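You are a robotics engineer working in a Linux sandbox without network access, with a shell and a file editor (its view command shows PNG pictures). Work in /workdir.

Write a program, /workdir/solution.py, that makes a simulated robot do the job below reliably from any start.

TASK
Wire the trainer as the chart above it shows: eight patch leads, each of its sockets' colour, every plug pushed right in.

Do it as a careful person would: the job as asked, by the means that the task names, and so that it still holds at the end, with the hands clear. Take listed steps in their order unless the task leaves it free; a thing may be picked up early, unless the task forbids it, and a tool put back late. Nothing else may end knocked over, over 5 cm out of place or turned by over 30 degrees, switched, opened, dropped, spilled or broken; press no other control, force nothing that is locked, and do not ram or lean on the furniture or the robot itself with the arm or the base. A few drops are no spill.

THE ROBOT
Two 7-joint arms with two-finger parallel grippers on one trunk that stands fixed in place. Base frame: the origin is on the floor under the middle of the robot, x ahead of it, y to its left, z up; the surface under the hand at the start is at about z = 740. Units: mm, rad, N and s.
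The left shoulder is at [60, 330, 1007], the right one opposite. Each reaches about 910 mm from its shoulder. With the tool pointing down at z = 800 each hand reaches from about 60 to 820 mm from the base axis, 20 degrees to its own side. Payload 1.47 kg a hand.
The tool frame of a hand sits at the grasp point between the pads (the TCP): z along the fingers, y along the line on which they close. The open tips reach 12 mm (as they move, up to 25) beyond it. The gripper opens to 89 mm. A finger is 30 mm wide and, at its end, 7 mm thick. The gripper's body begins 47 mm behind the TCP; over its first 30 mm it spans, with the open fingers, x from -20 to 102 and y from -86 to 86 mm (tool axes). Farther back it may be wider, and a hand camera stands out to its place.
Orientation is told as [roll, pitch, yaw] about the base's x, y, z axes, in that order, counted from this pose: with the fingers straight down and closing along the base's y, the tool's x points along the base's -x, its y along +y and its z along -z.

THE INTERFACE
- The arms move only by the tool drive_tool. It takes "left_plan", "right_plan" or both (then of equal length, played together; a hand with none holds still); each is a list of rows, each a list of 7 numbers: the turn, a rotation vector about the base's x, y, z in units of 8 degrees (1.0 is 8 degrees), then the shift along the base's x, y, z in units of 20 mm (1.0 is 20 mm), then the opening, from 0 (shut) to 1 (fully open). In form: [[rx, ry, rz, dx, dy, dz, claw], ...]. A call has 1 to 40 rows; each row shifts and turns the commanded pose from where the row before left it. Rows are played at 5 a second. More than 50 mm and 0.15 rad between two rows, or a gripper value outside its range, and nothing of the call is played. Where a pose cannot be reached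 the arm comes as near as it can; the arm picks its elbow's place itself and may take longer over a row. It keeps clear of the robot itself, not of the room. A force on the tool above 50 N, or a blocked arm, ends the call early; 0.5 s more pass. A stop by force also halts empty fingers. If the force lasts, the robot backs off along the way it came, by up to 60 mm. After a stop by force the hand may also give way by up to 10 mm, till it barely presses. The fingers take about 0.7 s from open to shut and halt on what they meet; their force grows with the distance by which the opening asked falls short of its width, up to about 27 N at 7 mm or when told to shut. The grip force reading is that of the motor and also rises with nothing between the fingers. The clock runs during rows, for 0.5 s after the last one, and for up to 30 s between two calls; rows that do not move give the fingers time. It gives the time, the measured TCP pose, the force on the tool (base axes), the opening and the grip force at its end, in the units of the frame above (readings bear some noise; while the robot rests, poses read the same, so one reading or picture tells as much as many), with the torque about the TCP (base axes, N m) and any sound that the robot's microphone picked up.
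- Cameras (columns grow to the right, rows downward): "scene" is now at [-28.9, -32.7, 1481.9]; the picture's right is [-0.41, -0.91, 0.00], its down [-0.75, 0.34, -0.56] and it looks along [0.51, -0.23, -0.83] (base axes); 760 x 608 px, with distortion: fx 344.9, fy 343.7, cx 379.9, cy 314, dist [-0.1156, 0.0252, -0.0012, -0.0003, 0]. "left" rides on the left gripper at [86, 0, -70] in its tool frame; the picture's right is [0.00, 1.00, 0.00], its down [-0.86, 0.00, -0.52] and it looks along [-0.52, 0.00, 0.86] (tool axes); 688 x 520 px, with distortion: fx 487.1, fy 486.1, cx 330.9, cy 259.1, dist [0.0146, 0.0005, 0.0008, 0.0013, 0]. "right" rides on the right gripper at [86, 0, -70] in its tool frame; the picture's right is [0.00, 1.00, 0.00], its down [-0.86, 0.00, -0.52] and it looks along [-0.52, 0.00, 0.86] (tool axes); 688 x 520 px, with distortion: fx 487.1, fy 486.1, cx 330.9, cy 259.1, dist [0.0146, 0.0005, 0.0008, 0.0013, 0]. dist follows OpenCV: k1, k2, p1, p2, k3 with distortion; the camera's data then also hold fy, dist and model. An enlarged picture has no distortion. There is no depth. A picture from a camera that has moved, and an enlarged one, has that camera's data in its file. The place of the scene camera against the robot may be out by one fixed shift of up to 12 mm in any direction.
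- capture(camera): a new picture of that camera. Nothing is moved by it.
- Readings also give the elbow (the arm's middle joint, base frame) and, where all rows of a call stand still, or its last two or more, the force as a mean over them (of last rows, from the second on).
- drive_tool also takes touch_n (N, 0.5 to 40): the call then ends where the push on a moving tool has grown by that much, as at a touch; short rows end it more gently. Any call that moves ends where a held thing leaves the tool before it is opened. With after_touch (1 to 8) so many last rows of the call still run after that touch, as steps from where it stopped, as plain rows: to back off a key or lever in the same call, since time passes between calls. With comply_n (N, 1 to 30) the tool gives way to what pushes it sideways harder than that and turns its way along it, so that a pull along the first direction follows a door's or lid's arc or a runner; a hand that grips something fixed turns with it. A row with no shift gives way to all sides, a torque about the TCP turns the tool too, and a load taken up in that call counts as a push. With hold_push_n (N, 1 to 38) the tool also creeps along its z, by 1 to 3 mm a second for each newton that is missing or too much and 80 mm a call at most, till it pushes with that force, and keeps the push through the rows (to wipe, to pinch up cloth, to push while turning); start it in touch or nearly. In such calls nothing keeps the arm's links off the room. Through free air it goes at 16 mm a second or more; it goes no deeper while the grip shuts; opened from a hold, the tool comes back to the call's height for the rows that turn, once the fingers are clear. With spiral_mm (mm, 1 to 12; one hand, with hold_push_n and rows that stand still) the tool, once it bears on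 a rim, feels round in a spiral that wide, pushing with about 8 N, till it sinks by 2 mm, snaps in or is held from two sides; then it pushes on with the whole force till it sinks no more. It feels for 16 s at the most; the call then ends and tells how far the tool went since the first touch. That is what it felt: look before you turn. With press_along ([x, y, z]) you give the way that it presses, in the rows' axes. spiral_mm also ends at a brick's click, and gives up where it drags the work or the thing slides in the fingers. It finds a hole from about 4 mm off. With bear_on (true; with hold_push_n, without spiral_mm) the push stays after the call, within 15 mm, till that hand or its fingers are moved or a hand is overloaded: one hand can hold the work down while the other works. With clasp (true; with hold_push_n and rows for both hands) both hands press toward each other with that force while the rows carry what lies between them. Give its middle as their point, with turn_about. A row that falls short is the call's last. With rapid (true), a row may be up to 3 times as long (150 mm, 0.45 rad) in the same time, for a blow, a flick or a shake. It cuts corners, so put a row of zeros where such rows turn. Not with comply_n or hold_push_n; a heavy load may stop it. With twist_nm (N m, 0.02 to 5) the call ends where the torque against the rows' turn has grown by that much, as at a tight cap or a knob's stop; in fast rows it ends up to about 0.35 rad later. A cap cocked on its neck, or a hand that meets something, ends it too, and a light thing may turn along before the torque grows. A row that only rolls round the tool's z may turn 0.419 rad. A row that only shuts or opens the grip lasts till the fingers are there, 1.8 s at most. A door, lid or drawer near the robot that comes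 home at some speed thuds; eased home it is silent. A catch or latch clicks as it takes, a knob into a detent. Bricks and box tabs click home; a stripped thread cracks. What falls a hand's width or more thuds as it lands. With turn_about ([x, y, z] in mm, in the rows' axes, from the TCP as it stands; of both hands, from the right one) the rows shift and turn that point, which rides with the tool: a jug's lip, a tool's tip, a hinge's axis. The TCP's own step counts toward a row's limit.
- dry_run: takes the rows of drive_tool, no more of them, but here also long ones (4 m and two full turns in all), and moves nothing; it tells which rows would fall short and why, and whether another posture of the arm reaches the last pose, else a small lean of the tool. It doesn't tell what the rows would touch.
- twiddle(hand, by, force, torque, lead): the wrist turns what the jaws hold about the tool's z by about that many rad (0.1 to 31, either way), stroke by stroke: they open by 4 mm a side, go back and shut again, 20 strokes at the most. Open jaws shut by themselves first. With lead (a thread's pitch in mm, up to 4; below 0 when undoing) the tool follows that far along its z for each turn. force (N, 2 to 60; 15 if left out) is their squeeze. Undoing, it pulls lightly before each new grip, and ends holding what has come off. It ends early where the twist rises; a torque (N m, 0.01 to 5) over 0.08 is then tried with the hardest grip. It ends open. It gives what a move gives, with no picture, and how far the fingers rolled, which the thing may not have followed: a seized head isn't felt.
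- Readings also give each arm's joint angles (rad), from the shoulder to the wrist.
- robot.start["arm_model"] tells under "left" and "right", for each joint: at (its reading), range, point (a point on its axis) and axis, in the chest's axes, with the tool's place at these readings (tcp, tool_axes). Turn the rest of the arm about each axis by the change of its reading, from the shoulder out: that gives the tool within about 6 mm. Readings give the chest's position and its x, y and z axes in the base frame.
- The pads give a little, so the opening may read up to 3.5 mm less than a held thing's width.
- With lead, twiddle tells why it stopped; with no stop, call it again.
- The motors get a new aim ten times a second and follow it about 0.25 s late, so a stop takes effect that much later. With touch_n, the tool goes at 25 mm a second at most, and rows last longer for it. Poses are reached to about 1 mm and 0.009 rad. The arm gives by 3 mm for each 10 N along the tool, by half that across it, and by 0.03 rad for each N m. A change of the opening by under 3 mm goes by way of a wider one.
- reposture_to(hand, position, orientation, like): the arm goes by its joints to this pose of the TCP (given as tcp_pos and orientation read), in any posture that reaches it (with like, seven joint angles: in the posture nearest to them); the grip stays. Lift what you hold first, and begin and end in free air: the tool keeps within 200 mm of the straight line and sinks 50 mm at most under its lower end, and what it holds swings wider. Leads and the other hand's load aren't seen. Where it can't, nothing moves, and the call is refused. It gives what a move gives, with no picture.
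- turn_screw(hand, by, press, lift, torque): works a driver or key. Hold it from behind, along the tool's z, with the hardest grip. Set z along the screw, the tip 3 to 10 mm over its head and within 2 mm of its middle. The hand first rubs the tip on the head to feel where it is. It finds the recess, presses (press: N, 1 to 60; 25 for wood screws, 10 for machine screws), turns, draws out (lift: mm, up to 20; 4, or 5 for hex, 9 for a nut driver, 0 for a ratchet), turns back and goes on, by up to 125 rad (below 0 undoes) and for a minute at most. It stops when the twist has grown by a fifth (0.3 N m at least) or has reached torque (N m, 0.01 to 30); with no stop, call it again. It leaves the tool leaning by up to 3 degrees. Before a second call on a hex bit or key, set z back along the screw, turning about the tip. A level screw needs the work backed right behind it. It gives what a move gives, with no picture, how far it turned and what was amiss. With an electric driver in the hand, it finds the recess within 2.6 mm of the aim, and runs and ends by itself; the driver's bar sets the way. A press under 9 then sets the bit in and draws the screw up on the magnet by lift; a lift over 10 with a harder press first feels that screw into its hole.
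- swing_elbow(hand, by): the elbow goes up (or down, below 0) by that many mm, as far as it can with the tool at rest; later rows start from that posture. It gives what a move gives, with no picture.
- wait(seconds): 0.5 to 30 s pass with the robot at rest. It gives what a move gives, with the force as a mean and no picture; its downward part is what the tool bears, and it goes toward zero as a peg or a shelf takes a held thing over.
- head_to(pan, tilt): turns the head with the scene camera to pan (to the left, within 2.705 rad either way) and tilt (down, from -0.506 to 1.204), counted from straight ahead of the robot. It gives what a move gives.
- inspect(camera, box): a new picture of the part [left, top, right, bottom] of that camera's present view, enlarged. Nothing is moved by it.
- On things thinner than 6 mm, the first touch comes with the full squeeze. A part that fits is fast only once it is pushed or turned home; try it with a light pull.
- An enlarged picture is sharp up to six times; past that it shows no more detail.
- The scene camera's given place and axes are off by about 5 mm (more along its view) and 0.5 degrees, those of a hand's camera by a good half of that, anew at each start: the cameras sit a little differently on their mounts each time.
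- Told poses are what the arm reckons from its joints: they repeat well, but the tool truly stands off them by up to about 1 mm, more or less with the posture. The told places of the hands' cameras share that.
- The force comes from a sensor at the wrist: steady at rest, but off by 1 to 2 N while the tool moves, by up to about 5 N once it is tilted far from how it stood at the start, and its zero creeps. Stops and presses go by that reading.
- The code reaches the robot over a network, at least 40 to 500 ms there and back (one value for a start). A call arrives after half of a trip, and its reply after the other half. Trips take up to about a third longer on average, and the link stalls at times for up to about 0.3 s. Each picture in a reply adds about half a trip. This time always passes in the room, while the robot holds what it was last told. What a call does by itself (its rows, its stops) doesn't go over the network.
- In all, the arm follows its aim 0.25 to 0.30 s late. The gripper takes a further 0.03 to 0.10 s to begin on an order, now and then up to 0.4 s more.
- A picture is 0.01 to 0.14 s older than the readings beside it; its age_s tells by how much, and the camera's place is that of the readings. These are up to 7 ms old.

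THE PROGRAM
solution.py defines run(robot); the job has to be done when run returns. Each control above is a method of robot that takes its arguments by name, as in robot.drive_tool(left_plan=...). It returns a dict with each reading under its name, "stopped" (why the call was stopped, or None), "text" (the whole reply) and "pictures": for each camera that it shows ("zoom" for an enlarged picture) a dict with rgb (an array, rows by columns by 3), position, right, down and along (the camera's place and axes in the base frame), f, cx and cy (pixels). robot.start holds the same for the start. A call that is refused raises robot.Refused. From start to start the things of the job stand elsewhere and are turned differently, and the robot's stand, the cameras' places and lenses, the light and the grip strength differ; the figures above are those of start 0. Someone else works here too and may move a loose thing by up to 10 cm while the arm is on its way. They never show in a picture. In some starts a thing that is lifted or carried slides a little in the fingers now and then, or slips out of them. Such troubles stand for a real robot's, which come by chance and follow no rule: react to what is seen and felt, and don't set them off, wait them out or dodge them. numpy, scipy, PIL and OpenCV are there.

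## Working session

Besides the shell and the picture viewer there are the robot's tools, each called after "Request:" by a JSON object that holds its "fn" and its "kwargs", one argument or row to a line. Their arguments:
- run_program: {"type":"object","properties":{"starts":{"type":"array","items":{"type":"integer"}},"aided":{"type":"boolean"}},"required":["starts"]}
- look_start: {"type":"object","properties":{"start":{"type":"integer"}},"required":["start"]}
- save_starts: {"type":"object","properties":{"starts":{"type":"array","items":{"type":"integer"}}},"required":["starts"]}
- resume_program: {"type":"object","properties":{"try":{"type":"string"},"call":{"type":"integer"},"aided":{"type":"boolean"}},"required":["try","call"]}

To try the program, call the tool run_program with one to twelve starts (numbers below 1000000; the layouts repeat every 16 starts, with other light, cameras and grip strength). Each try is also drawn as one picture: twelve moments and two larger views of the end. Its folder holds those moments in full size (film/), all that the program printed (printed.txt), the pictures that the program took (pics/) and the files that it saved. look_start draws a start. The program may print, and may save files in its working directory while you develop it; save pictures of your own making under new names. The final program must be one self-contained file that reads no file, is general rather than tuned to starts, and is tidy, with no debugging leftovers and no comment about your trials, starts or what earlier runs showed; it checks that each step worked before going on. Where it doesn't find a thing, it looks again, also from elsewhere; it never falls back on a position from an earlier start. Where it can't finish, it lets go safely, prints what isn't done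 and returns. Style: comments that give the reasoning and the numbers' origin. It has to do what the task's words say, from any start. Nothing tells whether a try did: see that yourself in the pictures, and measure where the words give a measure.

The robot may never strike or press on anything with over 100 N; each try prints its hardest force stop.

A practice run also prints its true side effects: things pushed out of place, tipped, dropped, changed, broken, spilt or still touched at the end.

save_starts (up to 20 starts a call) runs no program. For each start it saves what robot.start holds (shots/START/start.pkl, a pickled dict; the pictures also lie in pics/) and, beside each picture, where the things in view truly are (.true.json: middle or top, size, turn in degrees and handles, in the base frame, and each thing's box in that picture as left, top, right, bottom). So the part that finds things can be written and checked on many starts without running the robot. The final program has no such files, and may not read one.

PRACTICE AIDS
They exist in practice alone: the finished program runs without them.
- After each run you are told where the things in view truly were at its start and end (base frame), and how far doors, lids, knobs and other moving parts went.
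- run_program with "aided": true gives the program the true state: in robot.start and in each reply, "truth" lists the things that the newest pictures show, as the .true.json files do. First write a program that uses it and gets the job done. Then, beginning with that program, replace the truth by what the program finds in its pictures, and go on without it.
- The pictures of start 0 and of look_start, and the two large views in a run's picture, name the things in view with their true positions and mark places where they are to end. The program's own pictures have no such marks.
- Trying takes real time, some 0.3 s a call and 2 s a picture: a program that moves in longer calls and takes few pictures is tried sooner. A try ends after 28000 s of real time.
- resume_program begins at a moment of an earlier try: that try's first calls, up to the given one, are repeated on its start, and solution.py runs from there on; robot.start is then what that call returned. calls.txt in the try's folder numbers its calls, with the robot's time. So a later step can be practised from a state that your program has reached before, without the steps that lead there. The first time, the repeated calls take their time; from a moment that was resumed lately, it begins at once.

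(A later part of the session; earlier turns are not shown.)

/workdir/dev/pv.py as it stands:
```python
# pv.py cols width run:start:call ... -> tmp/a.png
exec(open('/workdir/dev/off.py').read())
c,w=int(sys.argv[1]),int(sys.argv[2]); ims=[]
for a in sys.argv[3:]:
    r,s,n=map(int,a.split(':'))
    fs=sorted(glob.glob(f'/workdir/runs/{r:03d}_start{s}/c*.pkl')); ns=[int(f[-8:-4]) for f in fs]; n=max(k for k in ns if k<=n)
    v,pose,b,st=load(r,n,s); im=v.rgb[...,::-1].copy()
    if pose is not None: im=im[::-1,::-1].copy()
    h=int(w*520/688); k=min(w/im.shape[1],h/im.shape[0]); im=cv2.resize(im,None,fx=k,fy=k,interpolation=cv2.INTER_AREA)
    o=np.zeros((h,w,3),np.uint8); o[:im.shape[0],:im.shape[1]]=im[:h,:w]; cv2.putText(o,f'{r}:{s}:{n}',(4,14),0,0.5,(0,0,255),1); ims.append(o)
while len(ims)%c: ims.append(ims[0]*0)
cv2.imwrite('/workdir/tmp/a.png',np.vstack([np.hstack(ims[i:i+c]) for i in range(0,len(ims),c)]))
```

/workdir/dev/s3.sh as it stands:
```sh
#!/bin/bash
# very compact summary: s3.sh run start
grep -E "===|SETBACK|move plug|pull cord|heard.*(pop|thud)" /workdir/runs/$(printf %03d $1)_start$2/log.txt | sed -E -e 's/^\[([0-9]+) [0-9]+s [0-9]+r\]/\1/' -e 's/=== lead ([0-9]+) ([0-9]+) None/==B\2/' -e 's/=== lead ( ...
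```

```bash
cd /workdir; cat src/55_plans.py
```

```text
# The fingers meet a plug at 60 degrees: steeper, the gripper would touch the trainer's face when
# the plug is in; flatter, the camera would touch the bench when it is picked up.
SLANT = 60.0
GRIP_BEHIND = 19.0      # the fingertip's middle behind the plug's face: 6 mm spare at the socket
OPEN, NARROW = 26.0, 18.5       # openings that fit between a lead's two plugs, and beside another lead
RELEASE = 17.0          # the opening that fits between sockets
CAGE = 14.0             # the opening in which a 13 mm plug lies free but can't turn
HANG = 287.0            # how far a plug is lifted when the lead's other pin leaves the bench
ARC = 26.0              # the cord arcs out of a level plug, and hangs this far behind its tail
READY = 150.0           # the height at which the hand has room to swivel over the bench
HEADINGS = (45, 0, 90)  # of a held plug as its lead is laid, in degrees from the wall
PATIENCE = 12           # setbacks after which a lead is given up
DRAG = 70.0             # a plug dragged by a little more than its length lies in line with the pull

# How the fingers take a lying plug: at what angle to its pin, how far turned about the upright
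# (180: with the camera over the pin), how far behind its face, and how wide open.
Grip = namedtuple("Grip", "slant twist behind opening", defaults=(SLANT, 0, GRIP_BEHIND, OPEN))
USUAL = Grip()


def skew(grip):
    """By how much the closing fingers turn the plug, as they bring it square to themselves."""
    return (grip.twist + 90) % 180 - 90


def squared(grip):
    return grip._replace(twist=grip.twist - skew(grip))


def grasp_pose(plug, bench, grip=USUAL):
    """The tool's pose round a lying plug, with the lowest corner of its pads on the bench."""
    axes = turn(UP, grip.twist) @ hold_frame(plug.pin * [1, 1, 0], UP, grip.slant)
    tip = plug.at(grip.behind)
    tip[2] = bench.origin[2] + PAD_CORNER[0] * abs(axes[2, 0])
    return tip - PAD_CORNER[2] * axes[:, 2], axes


def bite(grip):
    """The length of a plug's body that the pads get between them. Leaning, they reach down to its
    middle only near their lowest corner."""
    lean = np.cos(np.radians(grip.slant))
    toward = np.array([max(-15, 15 - BODY_R / max(abs(lean), 0.01)), 15])
    ends = grip.behind + toward * np.copysign(1, lean) * np.cos(np.radians(grip.twist))
    return np.ptp(np.clip(ends, 0, BODY_LEN + 3))


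def askew(grip):
    """Whether the pads get too short a hold on a plug to bring it square to themselves."""
    return skew(grip) != 0 and bite(grip) < 20


def crowding(plug, grip=USUAL):
    """The square mm of cords, and of other plugs, where the fingers come down and close."""
    if plug.around is None:
        return 0.0, 0.0
    lean, half = np.cos(np.radians(grip.slant)), int(grip.opening / 2 + 8.5)      # a finger is 7 mm thick
    # Counted toward the pads' lowest corner, beyond which a leaning finger overhangs the bench.
    toward, aside = np.meshgrid(np.arange(-15, 16 + 12 * abs(lean)), np.arange(-half, half + 1.0))
    behind = toward * np.copysign(1, lean)
    c, s = np.cos(np.radians(grip.twist)), np.sin(np.radians(grip.twist))
    cells = tuple(np.rint([grip.behind + c * behind + s * aside, c * aside - s * behind]).astype(int) + AROUND)
    # Away from that corner the fingers slope up over a cord that lies flat.
    weight = np.where((15 - toward) * abs(lean) < 5, 1.0, 0.4)
    return float((plug.around[0][cells] * weight).sum()), float(plug.around[1][cells].sum())


def hover_pose(grasp):
    """From here the camera sees the plug ahead of the fingertips."""
    return grasp[0] + 16 * UP - 80 * grasp[1][:, 2], grasp[1]


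def shifted(pose, shift):
    return pose[0] + shift, pose[1]


def camera_room(bench, plug, socket):
    """How far to the side of the cord that arcs out of a socket the camera comes down, when its
    free plug is taken by the usual grip. Pressed down, the arc would shove the plug away."""
    position, axes = grasp_pose(plug, bench)
    fingers, camera = bench.local([position, position + axes @ Arm.CAMERA])[:, 1] - SOCKETS[socket, 1]
    return camera * np.sign(fingers)


def swing(bench, pin, goal):
    """The turn about the upright, in degrees, from one heading of a plug to another. Of two ways
    that are nearly as long it is the one by which the pin points away from the trainer, since by
    the other a plugged cord winds round the fingers."""
    first, last = (np.degrees(np.arctan2(-p @ bench.axes[:, 1], -p @ bench.axes[:, 0])) for p in (pin, goal))
    return last - first if abs(last - first) < 235 else (last - first + 180) % 360 - 180


def moving_poses(bench, plug, grip, place):
    """Lift a plug, carry it over and lower it till it is nearly at its place."""
    lifted = shifted(grasp_pose(plug, bench, grip), 60 * UP - 15 * plug.pin)
    target = grasp_pose(place, bench, squared(grip))
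    over = shifted(target, 60 * UP)
    halfway = (lifted[0] + over[0]) / 2, turn(UP, (swing(bench, plug.pin, place.pin) - skew(grip)) / 2) @ lifted[1]
    return [lifted, halfway, over, shifted(target, 16 * UP)]


def lifting_poses(bench, plug, over):
    """Lift a lead by this plug: straight up at first, since the pin may be next to the trainer's side,
    then to over a point. A plug under the chart's corner is first drawn back from there."""
    grasp, pin = grasp_pose(plug, bench), usual_hold(None).at(-PIN_LEN)
    for back in (15, 45, 75, 105):
        poses = [shifted(grasp, height * UP - back * plug.pin) for height in ((170,) if back == 15 else (35, 170))]
        poses += [hanging_pose(bench, over, plug.pin, HANG + h) for h in (-60, 30)]
        path = line_of_poses(shifted(poses[-3], -60 * UP), poses[-3]) + line_of_poses(*poses[-3:-1]) + poses[-1:]
        if bench.gap(np.array([position + axes @ pin for position, axes in path])).min() > 8:
            return poses
    return None


def hanging_pose(bench, below, pin, height):
    """The tool's pose that holds a plug level along `pin`, with its cord hanging over a point."""
    return shifted(grasp_pose(Plug(None, below + (ARC + PLUG_LEN) * pin, pin), bench), height * UP)


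def laying_poses(bench, free, pin):
    """With the held plug along `pin`: lower the hanging one and drag it till it lies as `free`.
    Held 180 mm high, the cord is just taut 145 mm from the lying plug's tail."""
    touch = free.at(-PIN_LEN - DRAG)
    return [hanging_pose(bench, touch, pin, HANG + 30), hanging_pose(bench, touch, pin, HANG - 10),
            hanging_pose(bench, free.at(PLUG_LEN + 145), pin, 180)]


def lead_line(bench, socket, free):
    """About where a lead with one plug in lies: straight out from its socket, then round to the free plug."""
    root, tail = bench.point([-105, SOCKETS[socket, 1], 0]), free.at(PLUG_LEN)
    corner = bench.point([bench.local(tail)[0] - 10, SOCKETS[socket, 1], 0])
    t = np.linspace(0, 1, 24)[:, None]
    return np.vstack([(1 - t) ** 2 * root + 2 * t * (1 - t) * corner + t ** 2 * tail, free.at(np.arange(34, -16, -8))])


def nearest(points, others):
    """For each point, the distance to the nearest of the others."""
    return np.linalg.norm(points[:, None] - others, axis=2).min(1, initial=np.inf)


def as_held(plug, pose):
    """A plug in the axes of the tool."""
    return Plug(plug.colour, (plug.face - pose[0]) @ pose[1], plug.pin @ pose[1])


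def usual_hold(colour, grip=USUAL):
    """The plug in the tool's axes after a grip. The hand's camera shows it 1.4 mm nearer to the
    fingertips than its measures alone would put it."""
    plug = Plug(colour, (BODY_R - 1.4) * UP, [1, 0, 0])
    return as_held(plug, grasp_pose(plug, Bench(np.zeros(3), 0), squared(grip)))


def slant_of(held):
    return np.degrees(np.arctan2(-held.pin[0], held.pin[2]))


def pin_pose(held, tip, pin, back):
    """The tool's pose that puts the held plug's pin tip at a point, pointing along `pin`."""
    axes = hold_frame(pin, back, slant_of(held))
    return tip - axes @ held.at(-PIN_LEN), axes


class WayIn:
    """How a hand comes to a socket: it leans over the face toward `back`, which is
    `azimuth` degrees from up the slope toward the left."""

    def __init__(self, bench, hand, socket, azimuth):
        self.bench, self.hand, self.socket, self.azimuth = bench, hand, socket, azimuth
        self.hole, self.out = bench.point(SOCKETS[socket]), bench.way(FACE_N)
        self.back = bench.way(turn(FACE_N, azimuth) @ FACE_UP)
        self.aside = np.cross(self.out, self.back)
        self.plan, self.cost = None, 0.0        # the arm's plan, from the entry in and out again

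    def pose(self, held, out, back=0.0, aside=0.0):
        """The tool's pose with the pin's tip so many mm from the socket's mouth."""
        return pin_pose(held, self.hole + out * self.out + back * self.back + aside * self.aside,
                        -self.out, self.back)

    def standoff(self, held, aside=0.0):
        """Here the camera sees the socket past the plug, and bare face behind the plug."""
        return self.pose(held, 25, 42, aside + (0 if self.socket < 8 else -8 * np.sign(self.azimuth)))

    def entry(self):
        """Where the way in begins: above the plugs that are in, and the arcs of their cords."""
        held = usual_hold(None)
        position, axes = self.standoff(held)
        height = self.bench.local(position + axes @ held.at(-PIN_LEN))[2]
        return position + self.bench.way([-40, 0, (192 if self.socket < 8 else 130) - height]), axes

    def ready(self, plug):
        """Before the hand swivels to the entry, it holds its plug level in front of the trainer,
        between the socket and a lying plug."""
        x, y, _ = self.bench.local(plug.at(PLUG_LEN))
        return self.bench.point([min(x, -150), (2 * SOCKETS[self.socket, 1] + y) / 3, 0])

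    def way_out(self, pose):
        """Back along the fingers to where the plug can be seen, then clear of the cords."""
        seen = shifted(pose, -55 * pose[1][:, 2])
        return [seen, shifted(seen, 35 * self.back + 35 * self.out + 45 * UP)]

    def in_and_out(self, held):
        seated = self.pose(held, -PIN_LEN)
        return [self.standoff(held), seated, *self.way_out(seated)]

    def room(self, plugged):
        """How far the opening fingers stay from the plugs in other sockets."""
        if not plugged:
            return np.inf
        heights = np.arange(0, PLUG_LEN + 1, 3.0)
        position, axes = self.pose(usual_hold(None), -PIN_LEN)
        x, y, z = ((self.bench.point(SOCKETS[list(plugged), None] + heights[:, None] * FACE_N) - position) @ axes).T
        # Half the gripper's width along the tool, from pictures: pad, finger, its joint, knuckles.
        half = RELEASE / 2 + np.interp(z, [-47, -30, -20, -16, 7, 9], [42, 20, 20, 13.5, 13.5, 7])
        gaps = np.array([np.abs(x) - np.where(z > -47, 15, 20), np.abs(y) - half, z - PAD_CORNER[2]])
        radius = np.interp(heights, [BODY_LEN, PLUG_LEN], [BODY_R, TAIL_R])[:, None]
        return (np.linalg.norm(np.maximum(gaps, 0), axis=0) - radius).min()


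class Litter:
    """What the newest pictures showed lying on the bench: a map for each colour, and the plugs."""

    CELL = 2.0

    def __init__(self):
        self.corner = np.array([BENCH_FRONT - 30, -660.0])
        x, y = np.meshgrid(np.arange(self.corner[0], BENCH_BACK, self.CELL),
                           np.arange(self.corner[1], -self.corner[1], self.CELL), indexing="ij")
        self.cells = np.stack([x, y, np.full_like(x, 3.0)], -1)
        self.maps = {colour: np.zeros(x.shape, bool) for colour in COLOURS}
        self.plugs = []

    def note(self, view, bench, plugged):
        """Take in a picture. Returns the plugs that it shows."""
        free = 1 - hidden_mask(view, bench, plugged)
        free[[0, -1]] = free[:, [0, -1]] = 0
        plane = bench.point(self.cells)
        seen = (view.sample(free, plane) > 0) & (np.linalg.norm(plane - view.eye, axis=2) < 700)
        for colour, chance in view.colours().items():
            self.maps[colour][seen] = view.sample(chance, plane)[seen] > 0.25
        found = lying_plugs(view, bench, plugged)
        for plug in found:
            plug.around = surroundings(view, plug, found)
        self.plugs = found + [p for p in self.plugs
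                              if not seen[self.index(bench, p.at(np.array([-5, 20, 45])))].all()
                              and all(np.linalg.norm(p.at(15) - q.at(15)) > 12 for q in found)]
        return found

    def index(self, bench, points):
        k = np.rint((bench.local(points)[..., :2] - self.corner) / self.CELL).astype(int)
        return tuple(np.moveaxis(np.clip(k, 0, np.array(self.cells.shape[:2]) - 1), -1, 0))

    def joined(self, bench, plug):
        """The cells that its colour runs on to from a plug, and the other plugs there, nearest first."""
        # Grown by a cell or two, a cord is still in one piece where another one crosses it.
        parts = ndimage.label(ndimage.binary_dilation(self.maps[plug.colour], iterations=2))[0]
        mine = np.isin(parts, parts[self.index(bench, plug.at(np.arange(5, 40, 5)))]) & (parts > 0)
        others = [p for p in self.plugs if p.colour == plug.colour and mine[self.index(bench, p.at(15))]
                  and np.linalg.norm(p.at(15) - plug.at(15)) > 12]
        return mine, sorted(others, key=lambda p: np.linalg.norm(p.face - plug.face))

    def without(self, bench, plug, mates=1):
        """The litter as it will be once a plug's lead is lifted, with `mates` more plugs on the bench."""
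        (cells, others), rest = self.joined(bench, plug), copy.copy(self)
        # More plugs than that mean that another lead touches this one, and can't be told from it.
        if len(others) <= mates:
            rest.maps = {**self.maps, plug.colour: self.maps[plug.colour] & ~cells}
        rest.plugs = [p for p in self.plugs if p not in others[:mates] and not p.matches(plug)]
        return rest

    def add(self, bench, plug):
        """Enter a plug that has been laid down but not yet seen."""
        self.maps[plug.colour][self.index(bench, plug.at(np.arange(-PIN_LEN, 100, self.CELL)))] = True

    def room(self, colours=COLOURS):
        """For each cell, the distance to the nearest lead."""
        return cv2.distanceTransform(1 - np.any([self.maps[c] for c in colours], axis=0).astype(np.uint8),
                                     cv2.DIST_L2, 3).clip(0, 500) * self.CELL
```

```bash
cd /workdir; for s in 16 17 18 19 21 23 25 26 28 29 30 31; do echo "-- $s"; dev/s3.sh 16 $s 44 | cut -c1-1100; done
```

```text
-- 16
 B12@15 B13@47 B14@75 T5@100 B15@123 T6@149 T7@172 {229 !! the pin didn't go into socket 7} T7@235 {245 move plug green [-145 -142 6 ]} {259 !! not taken} T7@260 {264 move plug green [-174 77 6 ]} {277 !! not taken} T7@278 {281 move plug green [-173 131 6 ]} {297 !! not taken} T7@298 {311 !! the green plug isn't where it was} T7@312 {366 !! the pin didn't go into socket 7} T7@372 B11@405 T3@448 B10@473 T4@513 T2@537 B9@562 B8@596 {613 !! no blue lead could be taken} B8@614 {634 !! no blue lead could be taken} B8@635 {654 !! STOP the force on the tool passed its} B8@660 {671 !! no way to the blue plug} B8@672 T1@705 T0@728
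-- 17
 B12@12 B13@44 B14@75 T5@111 B15@135 {197 !! the pin didn't go into socket 15} {198 !! the right hand fell short of its pose} B15@200 {201 THUD} T6@233 B11@257 T3@296 {300 move plug yellow [-162 -229 6 ]} {314 !! not taken} T3@315 T7@341 B10@371 T4@403 {428 !! the yellow plug didn't snap into sock} T4@433 {436 move plug yellow [-162 -111 6 ]} {453 !! STOP touch} T4@454 T2@492 B9@516 B8@548 T1@594 T0@618
-- 18
 B12@11 B13@45 B14@80 T5@122 {127 !! no way to the green plug} T5@128 {131 move plug green [-157 -276 6 ]} {143 !! not taken} T5@144 {146 move plug green [-151 -247 6 ]} {158 !! not taken} T5@159 {161 move plug green [-175 -276 6 ]} {174 !! not taken} T5@175 B15@202 {224 !! the green plug slipped out of the fin} B15@228 {246 THUD} {246 !! STOP the held thing left the tool; th} B15@248 {261 THUD} {261 !! STOP the held thing left the tool; th} B15@263 {280 !! the left hand fell short of its pose} {281 !! the left hand fell short of its pose} {282 THUD} B15@283 T6@328 T7@356 {369 !! not taken} T7@370 {382 !! not taken} T7@383 {395 !! not taken} T7@396 {405 move plug green [-260 -70 6 ]} {406 !! no way to the green plug} T7@407 {416 move plug green [-260 -70 6 ]} {426 !! the green plug isn't where it was} T7@427 {439 move plug green [-259 -70 6 ]} {452 !! the green plug isn't where it was} T7@453 {464 move plug green [-259 -69 6 ]} {465 !! no way to the green plug} T7@466 {475 move plug green [-259 -69 6 ]} {489 !! the green plug isn't where it was} T7@490 {503 !! not taken} T7@504 {514 
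-- 19
 B12@13 B13@50 B14@83 T5@109 B15@137 {149 !! the fingers didn't close on the green} B15@152 {163 !! the fingers didn't close on the green} B15@166 T6@192 B11@219 T3@250 T7@277 B10@302 T4@332 T2@357 {383 !! the yellow plug slipped out of the fi} T2@387 {398 !! not taken} T2@399 {409 !! not taken} T2@410 {420 !! not taken} T2@421 {431 !! not taken} T2@432 {442 !! not taken} T2@443 {453 !! not taken} T2@454 {464 !! not taken} T2@465 {475 !! not taken} T2@476 {486 !! not taken} T2@487 {497 !! not taken} T2@498 {508 !! not taken} B9@509 B8@541 T1@568 T0@592
-- 21
 B12@12 B13@44 B14@74 T5@101 B15@125 T6@155 T7@180 B11@205 T3@240 {245 move plug yellow [-145 -190 6 ]} {259 !! not taken} B10@260 T4@295 T2@320 {339 !! the fingers didn't close on the yello} T2@342 {352 !! the fingers didn't close on the yello} T2@355 {370 !! STOP touch} T2@371 {405 !! the yellow plug slipped out of the fi} T2@409 {427 !! the yellow plug isn't where it was} T2@428 {439 !! the yellow plug isn't where it was} T2@440 {452 !! the yellow plug isn't where it was} T2@453 {456 move plug yellow [-61 96 6 ]} {471 !! not taken} T2@472 T3@505 {518 !! not taken} T3@519 {529 !! not taken} T3@530 {540 !! not taken} T3@541 {551 !! not taken} T3@552 {562 !! not taken} T3@563 {573 !! not taken} T3@574 {584 !! not taken} T3@585 {595 !! not taken} T3@596 {606 !! not taken} T3@607 {617 !! not taken} T3@618 {628 !! not taken} B9@629 B8@660 T1@697 T0@724
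-- 23
 B12@11 B13@43 B14@80 T5@110 B15@134 T6@167 T7@191 B11@221 T3@252 {267 !! the fingers didn't close on the yello} T3@270 {290 !! the fingers didn't close on the yello} B10@293 T4@320 T2@345 {364 !! the fingers didn't close on the yello} T2@367 {378 !! the fingers didn't close on the yello} T2@381 {396 !! STOP touch} T2@397 T3@427 {438 move plug yellow [ -81 -202 6 ]} {444 !! the fingers came down on something} T3@447 {451 move plug yellow [ -81 -201 6 ]} {457 !! the fingers came down on something} T3@460 {464 move plug yellow [ -81 -201 6 ]} {467 !! the right arm was stopped: stopped (r} T3@470 {473 move plug yellow [ -81 -200 6 ]} {479 !! the fingers came down on something} T3@482 {486 move plug yellow [ -81 -201 6 ]} {492 !! the fingers came down on something} T3@495 {500 !! not taken} T3@501 {505 !! not taken} T3@506 {510 !! not taken} T3@511 {515 !! not taken} T3@516 {520 !! not taken} B9@521 B8@553 T1@584 T0@609
-- 25
 B12@12 B13@45 B14@74 T5@101 B15@125 T6@153 T7@177 {194 !! the fingers didn't close on the green} T7@197 {243 !! the pin didn't go into socket 7} T7@248 B11@274 T3@304 {320 !! the yellow plug slipped out of the fi} T3@322 B10@355 T4@396 {414 !! the fingers didn't close on the yello} T4@417 T2@440 {452 !! not taken} T2@453 {463 !! not taken} T2@464 {474 !! not taken} T2@475 {485 !! not taken} T2@486 {496 !! not taken} T2@497 {507 !! not taken} T2@508 {518 !! not taken} T2@519 {529 !! not taken} T2@530 {540 !! not taken} T2@541 {551 !! not taken} T2@552 {562 !! not taken} T2@563 {573 !! not taken} B9@574 B8@603 T1@634 T0@659 {662 move plug red [-164 -10 6 ]} {666 !! the fingers came down on something} T0@669 {671 move plug red [-164 -9 6 ]} {674 !! the left hand fell short of its pose} T0@677 {679 move plug red [-164 -9 6 ]} {684 !! the left hand fell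 short of its pose} T0@687 {692 move plug red [-164 -10 6 ]} {699 !! the fingers came down on something} T0@702 {706 move plug red [-164 -10 6 ]} {720 !! not taken} T0@721
-- 26
 B12@17 B13@50 B14@87 {132 !! the green plug didn't snap into socke} B14@137 T5@164 {206 !! the green plug didn't snap into socke} T5@211 B15@234 T6@272 T7@297 B11@331 T3@360 {375 !! the fingers didn't close on the yello} T3@378 B10@406 T4@432 T2@457 B9@481 B8@510 {512 move plug blue [ 30 294 6 ]} {524 !! a lead had to be moved first} B8@525 T1@550 T0@575
-- 28
 B12@11 B13@46 B14@81 T5@108 {111 move plug green [-125 -174 6 ]} {125 !! not taken} T5@126 B15@150 T6@181 T7@205 {208 move plug green [-198 81 6 ]} {220 !! not taken} T7@221 B11@245 T3@276 {281 !! not taken} T3@282 {284 move plug yellow [-113 -121 6 ]} {288 !! the right arm was stopped: stopped (r} T3@291 {296 pull cord yellow [-138 67 1]} {307 !! not taken} T3@308 {317 move plug yellow [-113 -122 6 ]} {332 !! the right hand fell short of its pose} T3@333 B10@363 T4@401 {406 pull cord yellow [-127 209 1]} {409 !! the fingers came down on something} T4@412 {416 pull cord yellow [-127 209 1]} {419 !! the fingers came down on something} T4@422 {427 pull cord yellow [-127 209 1]} {431 !! the fingers came down on something} T4@434 {438 !! not taken} T4@439 {443 !! not taken} T4@444 {448 !! not taken} T4@449 {453 !! not taken} T4@454 {458 !! not taken} T4@459 {463 pull cord yellow [-126 209 1]} {470 !! the fingers didn't close on the yello} T4@473 {477 pull cord yellow [-116 209 1]} {481 !! the fingers came down on something} T4@484 {488 pull cord yellow [-116 209 1]} {496 !! the fingers 
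-- 29
 B12@11 B13@44 B14@79 T5@106 B15@131 T6@168 {171 move plug green [-171 -309 6 ]} {183 !! not taken} T6@184 T7@211 {215 move plug green [-195 -231 6 ]} {233 !! STOP touch} T7@234 B11@263 B10@304 T4@330 T2@355 {367 !! the fingers didn't close on the yello} T2@370 T3@393 {442 !! the pin didn't go into socket 3} T3@447 B9@471 B8@500 T1@525 T0@549
-- 30
 B12@13 B13@46 B14@77 T5@103 B15@127 T6@156 T7@180 {196 !! the fingers didn't close on the green} T7@199 {214 !! the fingers didn't close on the green} T7@217 {232 THUD} {233 !! the fingers didn't close on the green} T7@236 {251 !! STOP touch} T7@252 {264 !! the fingers didn't close on the green} T7@267 {277 !! the fingers didn't close on the green} T7@280 {296 !! STOP touch} T7@297 {321 !! STOP touch} B11@322 T3@363 T7@388 {405 !! the right arm was stopped: stopped (r} T7@407 {420 !! the fingers didn't close on the green} T7@423 {434 !! the fingers didn't close on the green} T7@437 {438 THUD} {456 !! the left hand can't be turned with th} B10@462 T4@491 T2@516 B9@540 {554 !! STOP the held thing left the tool; th} B9@556 B8@589 T1@618 T0@645
-- 31
 B12@12 B13@46 B14@77 T5@104 B15@128 T6@154 T7@183 B11@211 T3@241 {257 !! the fingers didn't close on the yello} T3@260 B10@290 T4@318 T2@343 B9@367 B8@400 {404 pull cord blue [142 310 1]} {414 !! a lead had to be moved first} B8@417 T1@452 {457 pull cord blue [-160 255 1]} {467 !! not taken} T1@468 {470 move plug blue [-160 -75 6 ]} {484 !! not taken} T1@485 T0@512
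```

```bash
cd /workdir; python dev/pv.py 4 390 17:1:141 17:1:144 17:1:253 17:1:256 17:4:220 17:4:223 17:4:145 17:4:148 17:6:211 17:6:214 17:6:140 17:6:143 17:2:247 17:2:250 17:2:290 17:2:293
```

```text
(no output)
```

View /workdir/tmp/a.png

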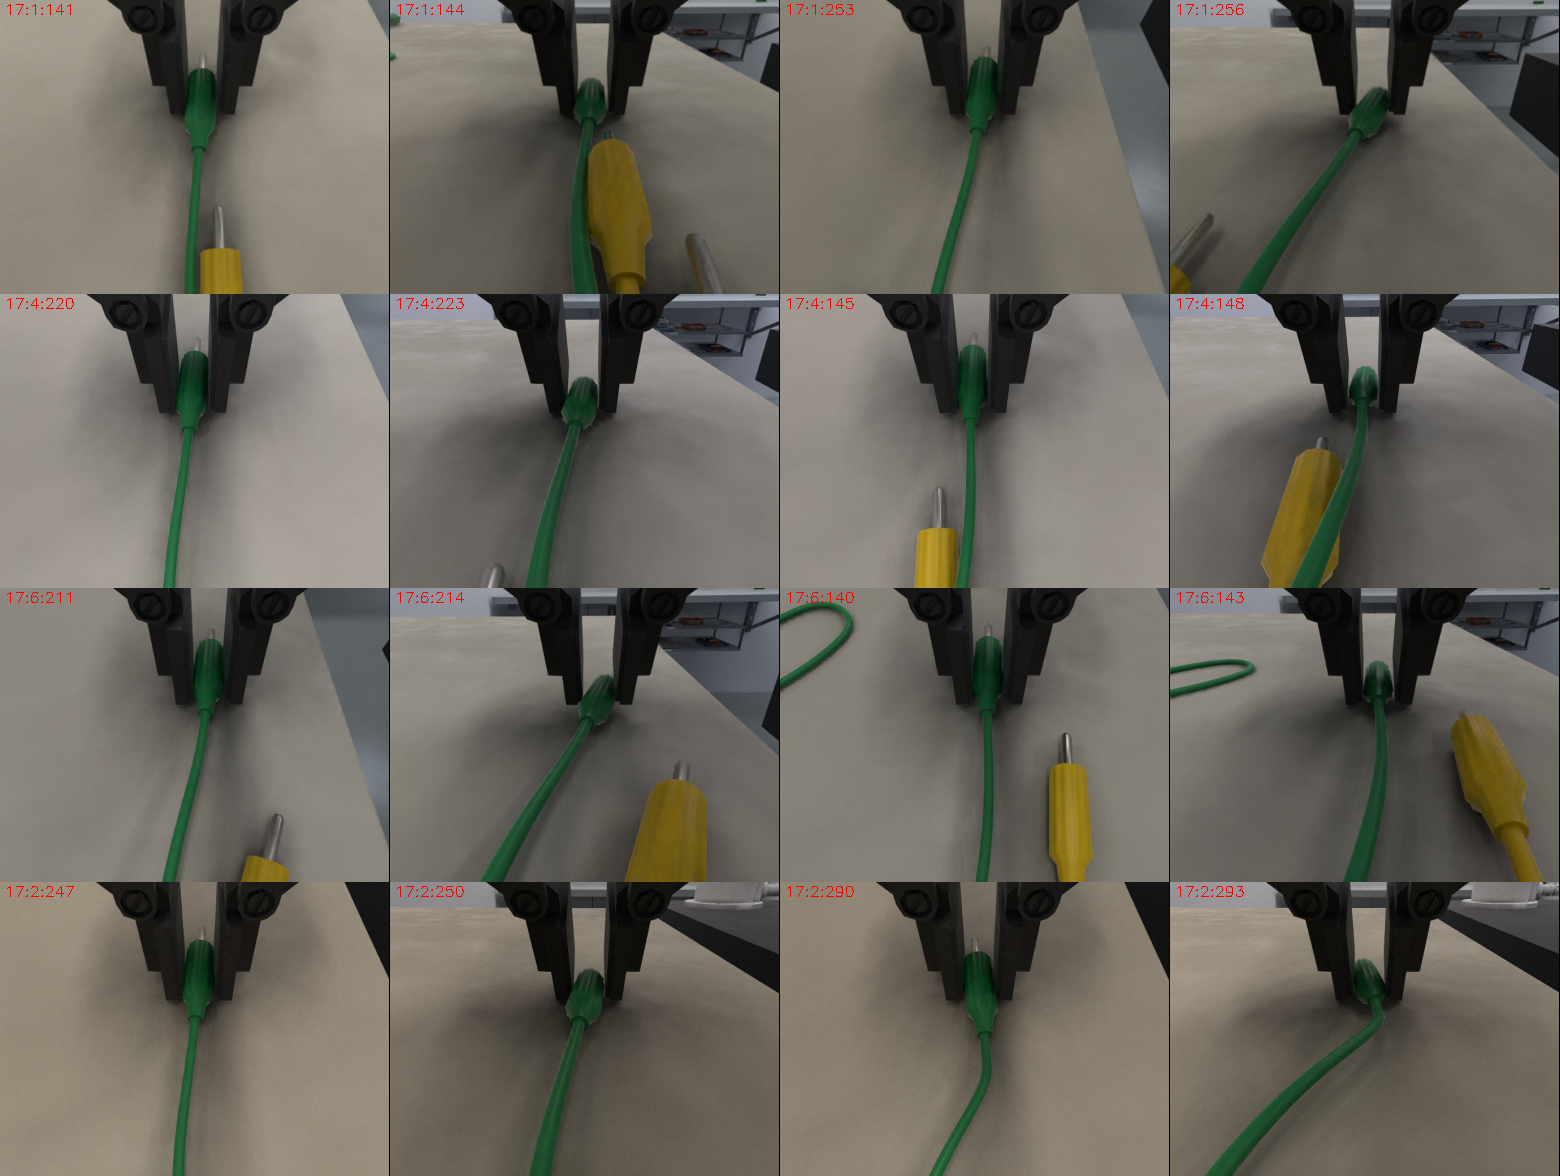

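```bash
cd /workdir; cat src/30_camera.py; cat dev/off.py
```

```text
class View:
    """One picture with its camera's place, for going between pixels and the base frame."""

    def __init__(self, picture):
        self.rgb = np.asarray(picture["rgb"], np.uint8)
        self.eye = np.array(picture["position"], float)
        self.axes = np.column_stack([picture["right"], picture["down"], picture["along"]]).astype(float)
        self.K = np.array([[picture["f"], 0, picture["cx"]],
                           [0, picture.get("fy", picture["f"]), picture["cy"]], [0, 0, 1.0]])
        self.dist = np.array(picture.get("dist", np.zeros(5)), float)
        self.size = np.array(self.rgb.shape[1::-1])
        self.fingers = []       # corners of the solids of the camera's own gripper
        self._colours = None

    def project(self, points):
        p = (np.asarray(points, float) - self.eye) @ self.axes
        n = p[..., :2] / np.maximum(p[..., 2:], 1e-3)
        r2 = np.minimum((n ** 2).sum(-1, keepdims=True), 3.0)
        k1, k2, p1, p2, k3 = self.dist
        x, y = n[..., :1], n[..., 1:]
        n = n * (1 + r2 * (k1 + r2 * (k2 + r2 * k3))) + (r2 < 3.0) * np.concatenate(
            [2 * p1 * x * y + p2 * (r2 + 2 * x * x), p1 * (r2 + 2 * y * y) + 2 * p2 * x * y], -1)
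        return np.clip(n * np.diag(self.K)[:2] + self.K[:2, 2], -1e4, 1e4)

    def shows(self, points, margin=0):
        uv = self.project(points)
        return ((uv >= margin) & (uv <= self.size - 1 - margin)).all(-1)

    def rays(self, pixels):
        n = cv2.undistortPoints(np.asarray(pixels, float).reshape(-1, 1, 2), self.K, self.dist)[:, 0]
        return unit(np.column_stack([n, np.ones(len(n))]) @ self.axes.T)

    def on_plane(self, pixels, point, normal=UP):
        d = self.rays(pixels)
        return self.eye + d * (((point - self.eye) @ normal) / (d @ normal))[:, None]

    def sample(self, image, points):
        """Values of an image at the pixels of base-frame points (a x b x 3); 0 outside it."""
        uv = self.project(points).astype(np.float32)
        return cv2.remap(image, uv[..., 0], uv[..., 1], cv2.INTER_LINEAR)

    def colours(self):
        """For each lead colour, how surely (0 to 1) each pixel has it."""
        if self._colours is None:
            self._colours = colour_maps(self.rgb)
        return self._colours


# Hue (degrees), hue tolerance and least saturation of each colour. Bench, walls and the trainer's
# case stay under these saturations once the picture's colour cast is taken out.
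COLOURS = {"red": (0, 22, 0.42), "yellow": (47, 17, 0.45), "green": (140, 35, 0.33), "blue": (217, 20, 0.52)}


def colour_maps(rgb):
    image = cv2.GaussianBlur(rgb.astype(np.float32), (0, 0), 0.7)
    few = image[::6, ::6].reshape(-1, 3)
    few = few[(few.min(1) > 0.55 * few.max(1)) & (few.max(1) > 50)]
    if len(few) > 100:
        grey = np.median(few / few.mean(1, keepdims=True), axis=0)
        image = image / grey.astype(np.float32) ** 0.7
    hue, sat, val = cv2.split(cv2.cvtColor(image / 255, cv2.COLOR_RGB2HSV))
    lit = np.clip((val - 0.09) / 0.05, 0, 1)
    return {name: (np.clip((tol - np.abs((hue - h + 180) % 360 - 180)) / 8 + 0.5, 0, 1)
                   * np.clip((sat - s) / 0.24 + 0.5, 0, 1) * lit).astype(np.float32)
            for name, (h, tol, s) in COLOURS.items()}


class Mount:
    """The true place of a hand camera on its gripper. The told one is out by a few mm, which is
    more than a socket allows; the open fingers, whose place is known, show by how much."""

    def __init__(self, picture, pose):
        view = View(picture)
        self.eye, self.axes = (view.eye - pose[0]) @ pose[1], pose[1].T @ view.axes
        self.known = False

    def view(self, picture, pose, width):
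        view = View(picture)
        view.eye, view.axes = pose[0] + pose[1] @ self.eye, pose[1] @ self.axes
        tip = 25 - 13 * (width / FULL_OPEN) ** 3        # the fingers swing back as they open
        view.fingers = [pose[0] + np.array([(x, side * (width / 2 + y), tip - z) for x in (-16, 16)
                                            for y, z in ((-1, -1), (8, -1), (24, 42), (-6, 42), (24, 70), (-6, 70))])
                        @ pose[1].T for side in (-1, 1)]
        return view

    @staticmethod
    def finger_edges(width):
        """Outline edges of the open fingers in the tool frame: two ends and a point off the finger.
        They are the fingertip, the pad's end and the pad's far side."""
        edges = []
        for s in (-1, 1):
            y = s * width / 2
            edges += [((15.0, y + s * 3, 11.4), (15.0, y + s * 6, 11.4), (15.0, y + s * 4, 20)),
                      ((6.0, y, 11.4), (-9.0, y, 11.4), (0, y - s * 8, 11.4)),
                      ((-14.5, y, 5.0), (-14.5, y, -7.0), (-14.5, y - s * 8, 0))]
        return np.array(edges)

    def learn(self, picture, width):
        """Fit place and roll to the fingers' outline. False if the background is too dark for it."""
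        view = View(picture)
        grey = cv2.GaussianBlur(view.rgb.max(2).astype(np.float32), (0, 0), 0.8)
        edges = self.finger_edges(width)
        along = np.linspace(0, 1, 9)[:, None]

        def outline(x):
            view.eye, view.axes = self.eye + x[:3], self.axes @ turn(UP, x[3])
            uv = view.project(edges)
            normal = unit((uv[:, 1] - uv[:, 0])[:, ::-1] * [1, -1])
            normal *= np.sign(((uv[:, 2] - uv[:, 0]) * normal).sum(1))[:, None]
            return uv[:, None, 0] + along * (uv[:, None, 1] - uv[:, None, 0]), normal

        def pick(image, uv):
            return cv2.remap(image, *uv.astype(np.float32).transpose(2, 0, 1), cv2.INTER_LINEAR)

        # A coarse search for the offset that puts dark inside the outline and light outside it.
        dark = cv2.GaussianBlur((grey < 0.5 * np.percentile(grey, 60)).astype(np.float32), (0, 0), 2.0)
        normal = outline(np.zeros(4))[1]
        steps = np.arange(-7, 7.1, 0.7)
        tries = np.array([self.axes @ (a, b, c) for a in steps for b in steps for c in steps[::2]])
        uv = view.project(edges[None, :, :2].mean(2) - tries[:, None])
        x = np.r_[tries[(pick(dark, uv - 3 * normal) - pick(dark, uv + 3 * normal)).sum(1).argmax()], 0]
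        for span in (7, 4):
            spots, normal = outline(x)
            t = np.arange(-span, span + 0.1, 0.5)
            uv = (spots[:, :, None] + t[:, None] * normal[:, None, None]).reshape(-1, len(t), 2)
            slope = np.gradient(pick(grey, uv), axis=1)
            weight = np.clip(slope - 0.6 * slope.max(1, keepdims=True), 0, None) + 1e-9
            found = ((uv * weight[..., None]).sum(1) / weight.sum(1, keepdims=True)).reshape(spots.shape)
            sharp = (slope.max(1) > 3).reshape(spots.shape[:2])

            def misfit(x):
                spots, normal = outline(x)
                return np.r_[(((spots - found) * normal[:, None]).sum(2) * sharp).ravel(), x[3]]

            fit = least_squares(misfit, x, loss="soft_l1", f_scale=0.5)
            x = fit.x
        good = sharp & (np.abs(fit.fun[:-1]).reshape(sharp.shape) < 1.2)
        if good.sum(1).min() < 5:
            return False
        self.eye, self.axes, self.known = self.eye + x[:3], self.axes @ turn(UP, x[3]), True
        return True


import glob,sys,os
for _f in sorted(glob.glob('/workdir/src/*.py')): exec(compile(open(_f).read(),_f,'exec'))
exec(open('/workdir/dev/devlib.py').read())
def load(run,n,st="*"):
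    s=pickle.load(open(glob.glob(f'/workdir/runs/{run:03d}_start{st}/c{n:04d}.pkl')[0],'rb')); (cam,p),=s['pictures'].items(); p['rgb']=cv2.imdecode(p['rgb'],1)[...,::-1].copy(); v=View(p); pose=None
    if cam in HANDS:
        pose=(np.array(s[cam+'_tcp_pos']),Rotation.from_euler('xyz',s[cam+'_orientation']).as_matrix()@TOOL_DOWN)
        if cam in s['mounts']: m=Mount(p,pose); m.eye,m.axes=s['mounts'][cam]; v=m.view(p,pose,s[cam+'_grip_width'])
    return v,pose,(Bench(*s['bench']) if s['bench'] else None),s
def start(s): return pickle.load(open(f'/workdir/shots/{s}/start.pkl','rb'))
DEV['file']='/dev/stdout'

cols=[{'r':'red','b':'blue','y':'yellow','g':'green'}[k] for k in 'rbyyygggbryygygg']
def draw(v,plugs,mask=None,k=1):
    im=v.rgb[...,::-1].copy()
    if mask is not None: im[mask>0]=im[mask>0]//2
    im=cv2.resize(im,None,fx=k,fy=k,interpolation=cv2.INTER_CUBIC)
    P=lambda p:((v.project(p)+0.5)*k-0.5)
    for p in plugs:
        cv2.polylines(im,[(cv2.convexHull(P(p.rims()).astype(np.float32))*16).astype(np.int32)],True,(255,0,255),1,cv2.LINE_AA,4)
        a,b=P(p.at(np.array([0,-16.]))).astype(int); cv2.line(im,tuple(a),tuple(b),(255,255,0),1); cv2.putText(im,'%.2f'%p.outline,tuple(b),0,0.4,(0,0,0),1)
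    return im
```

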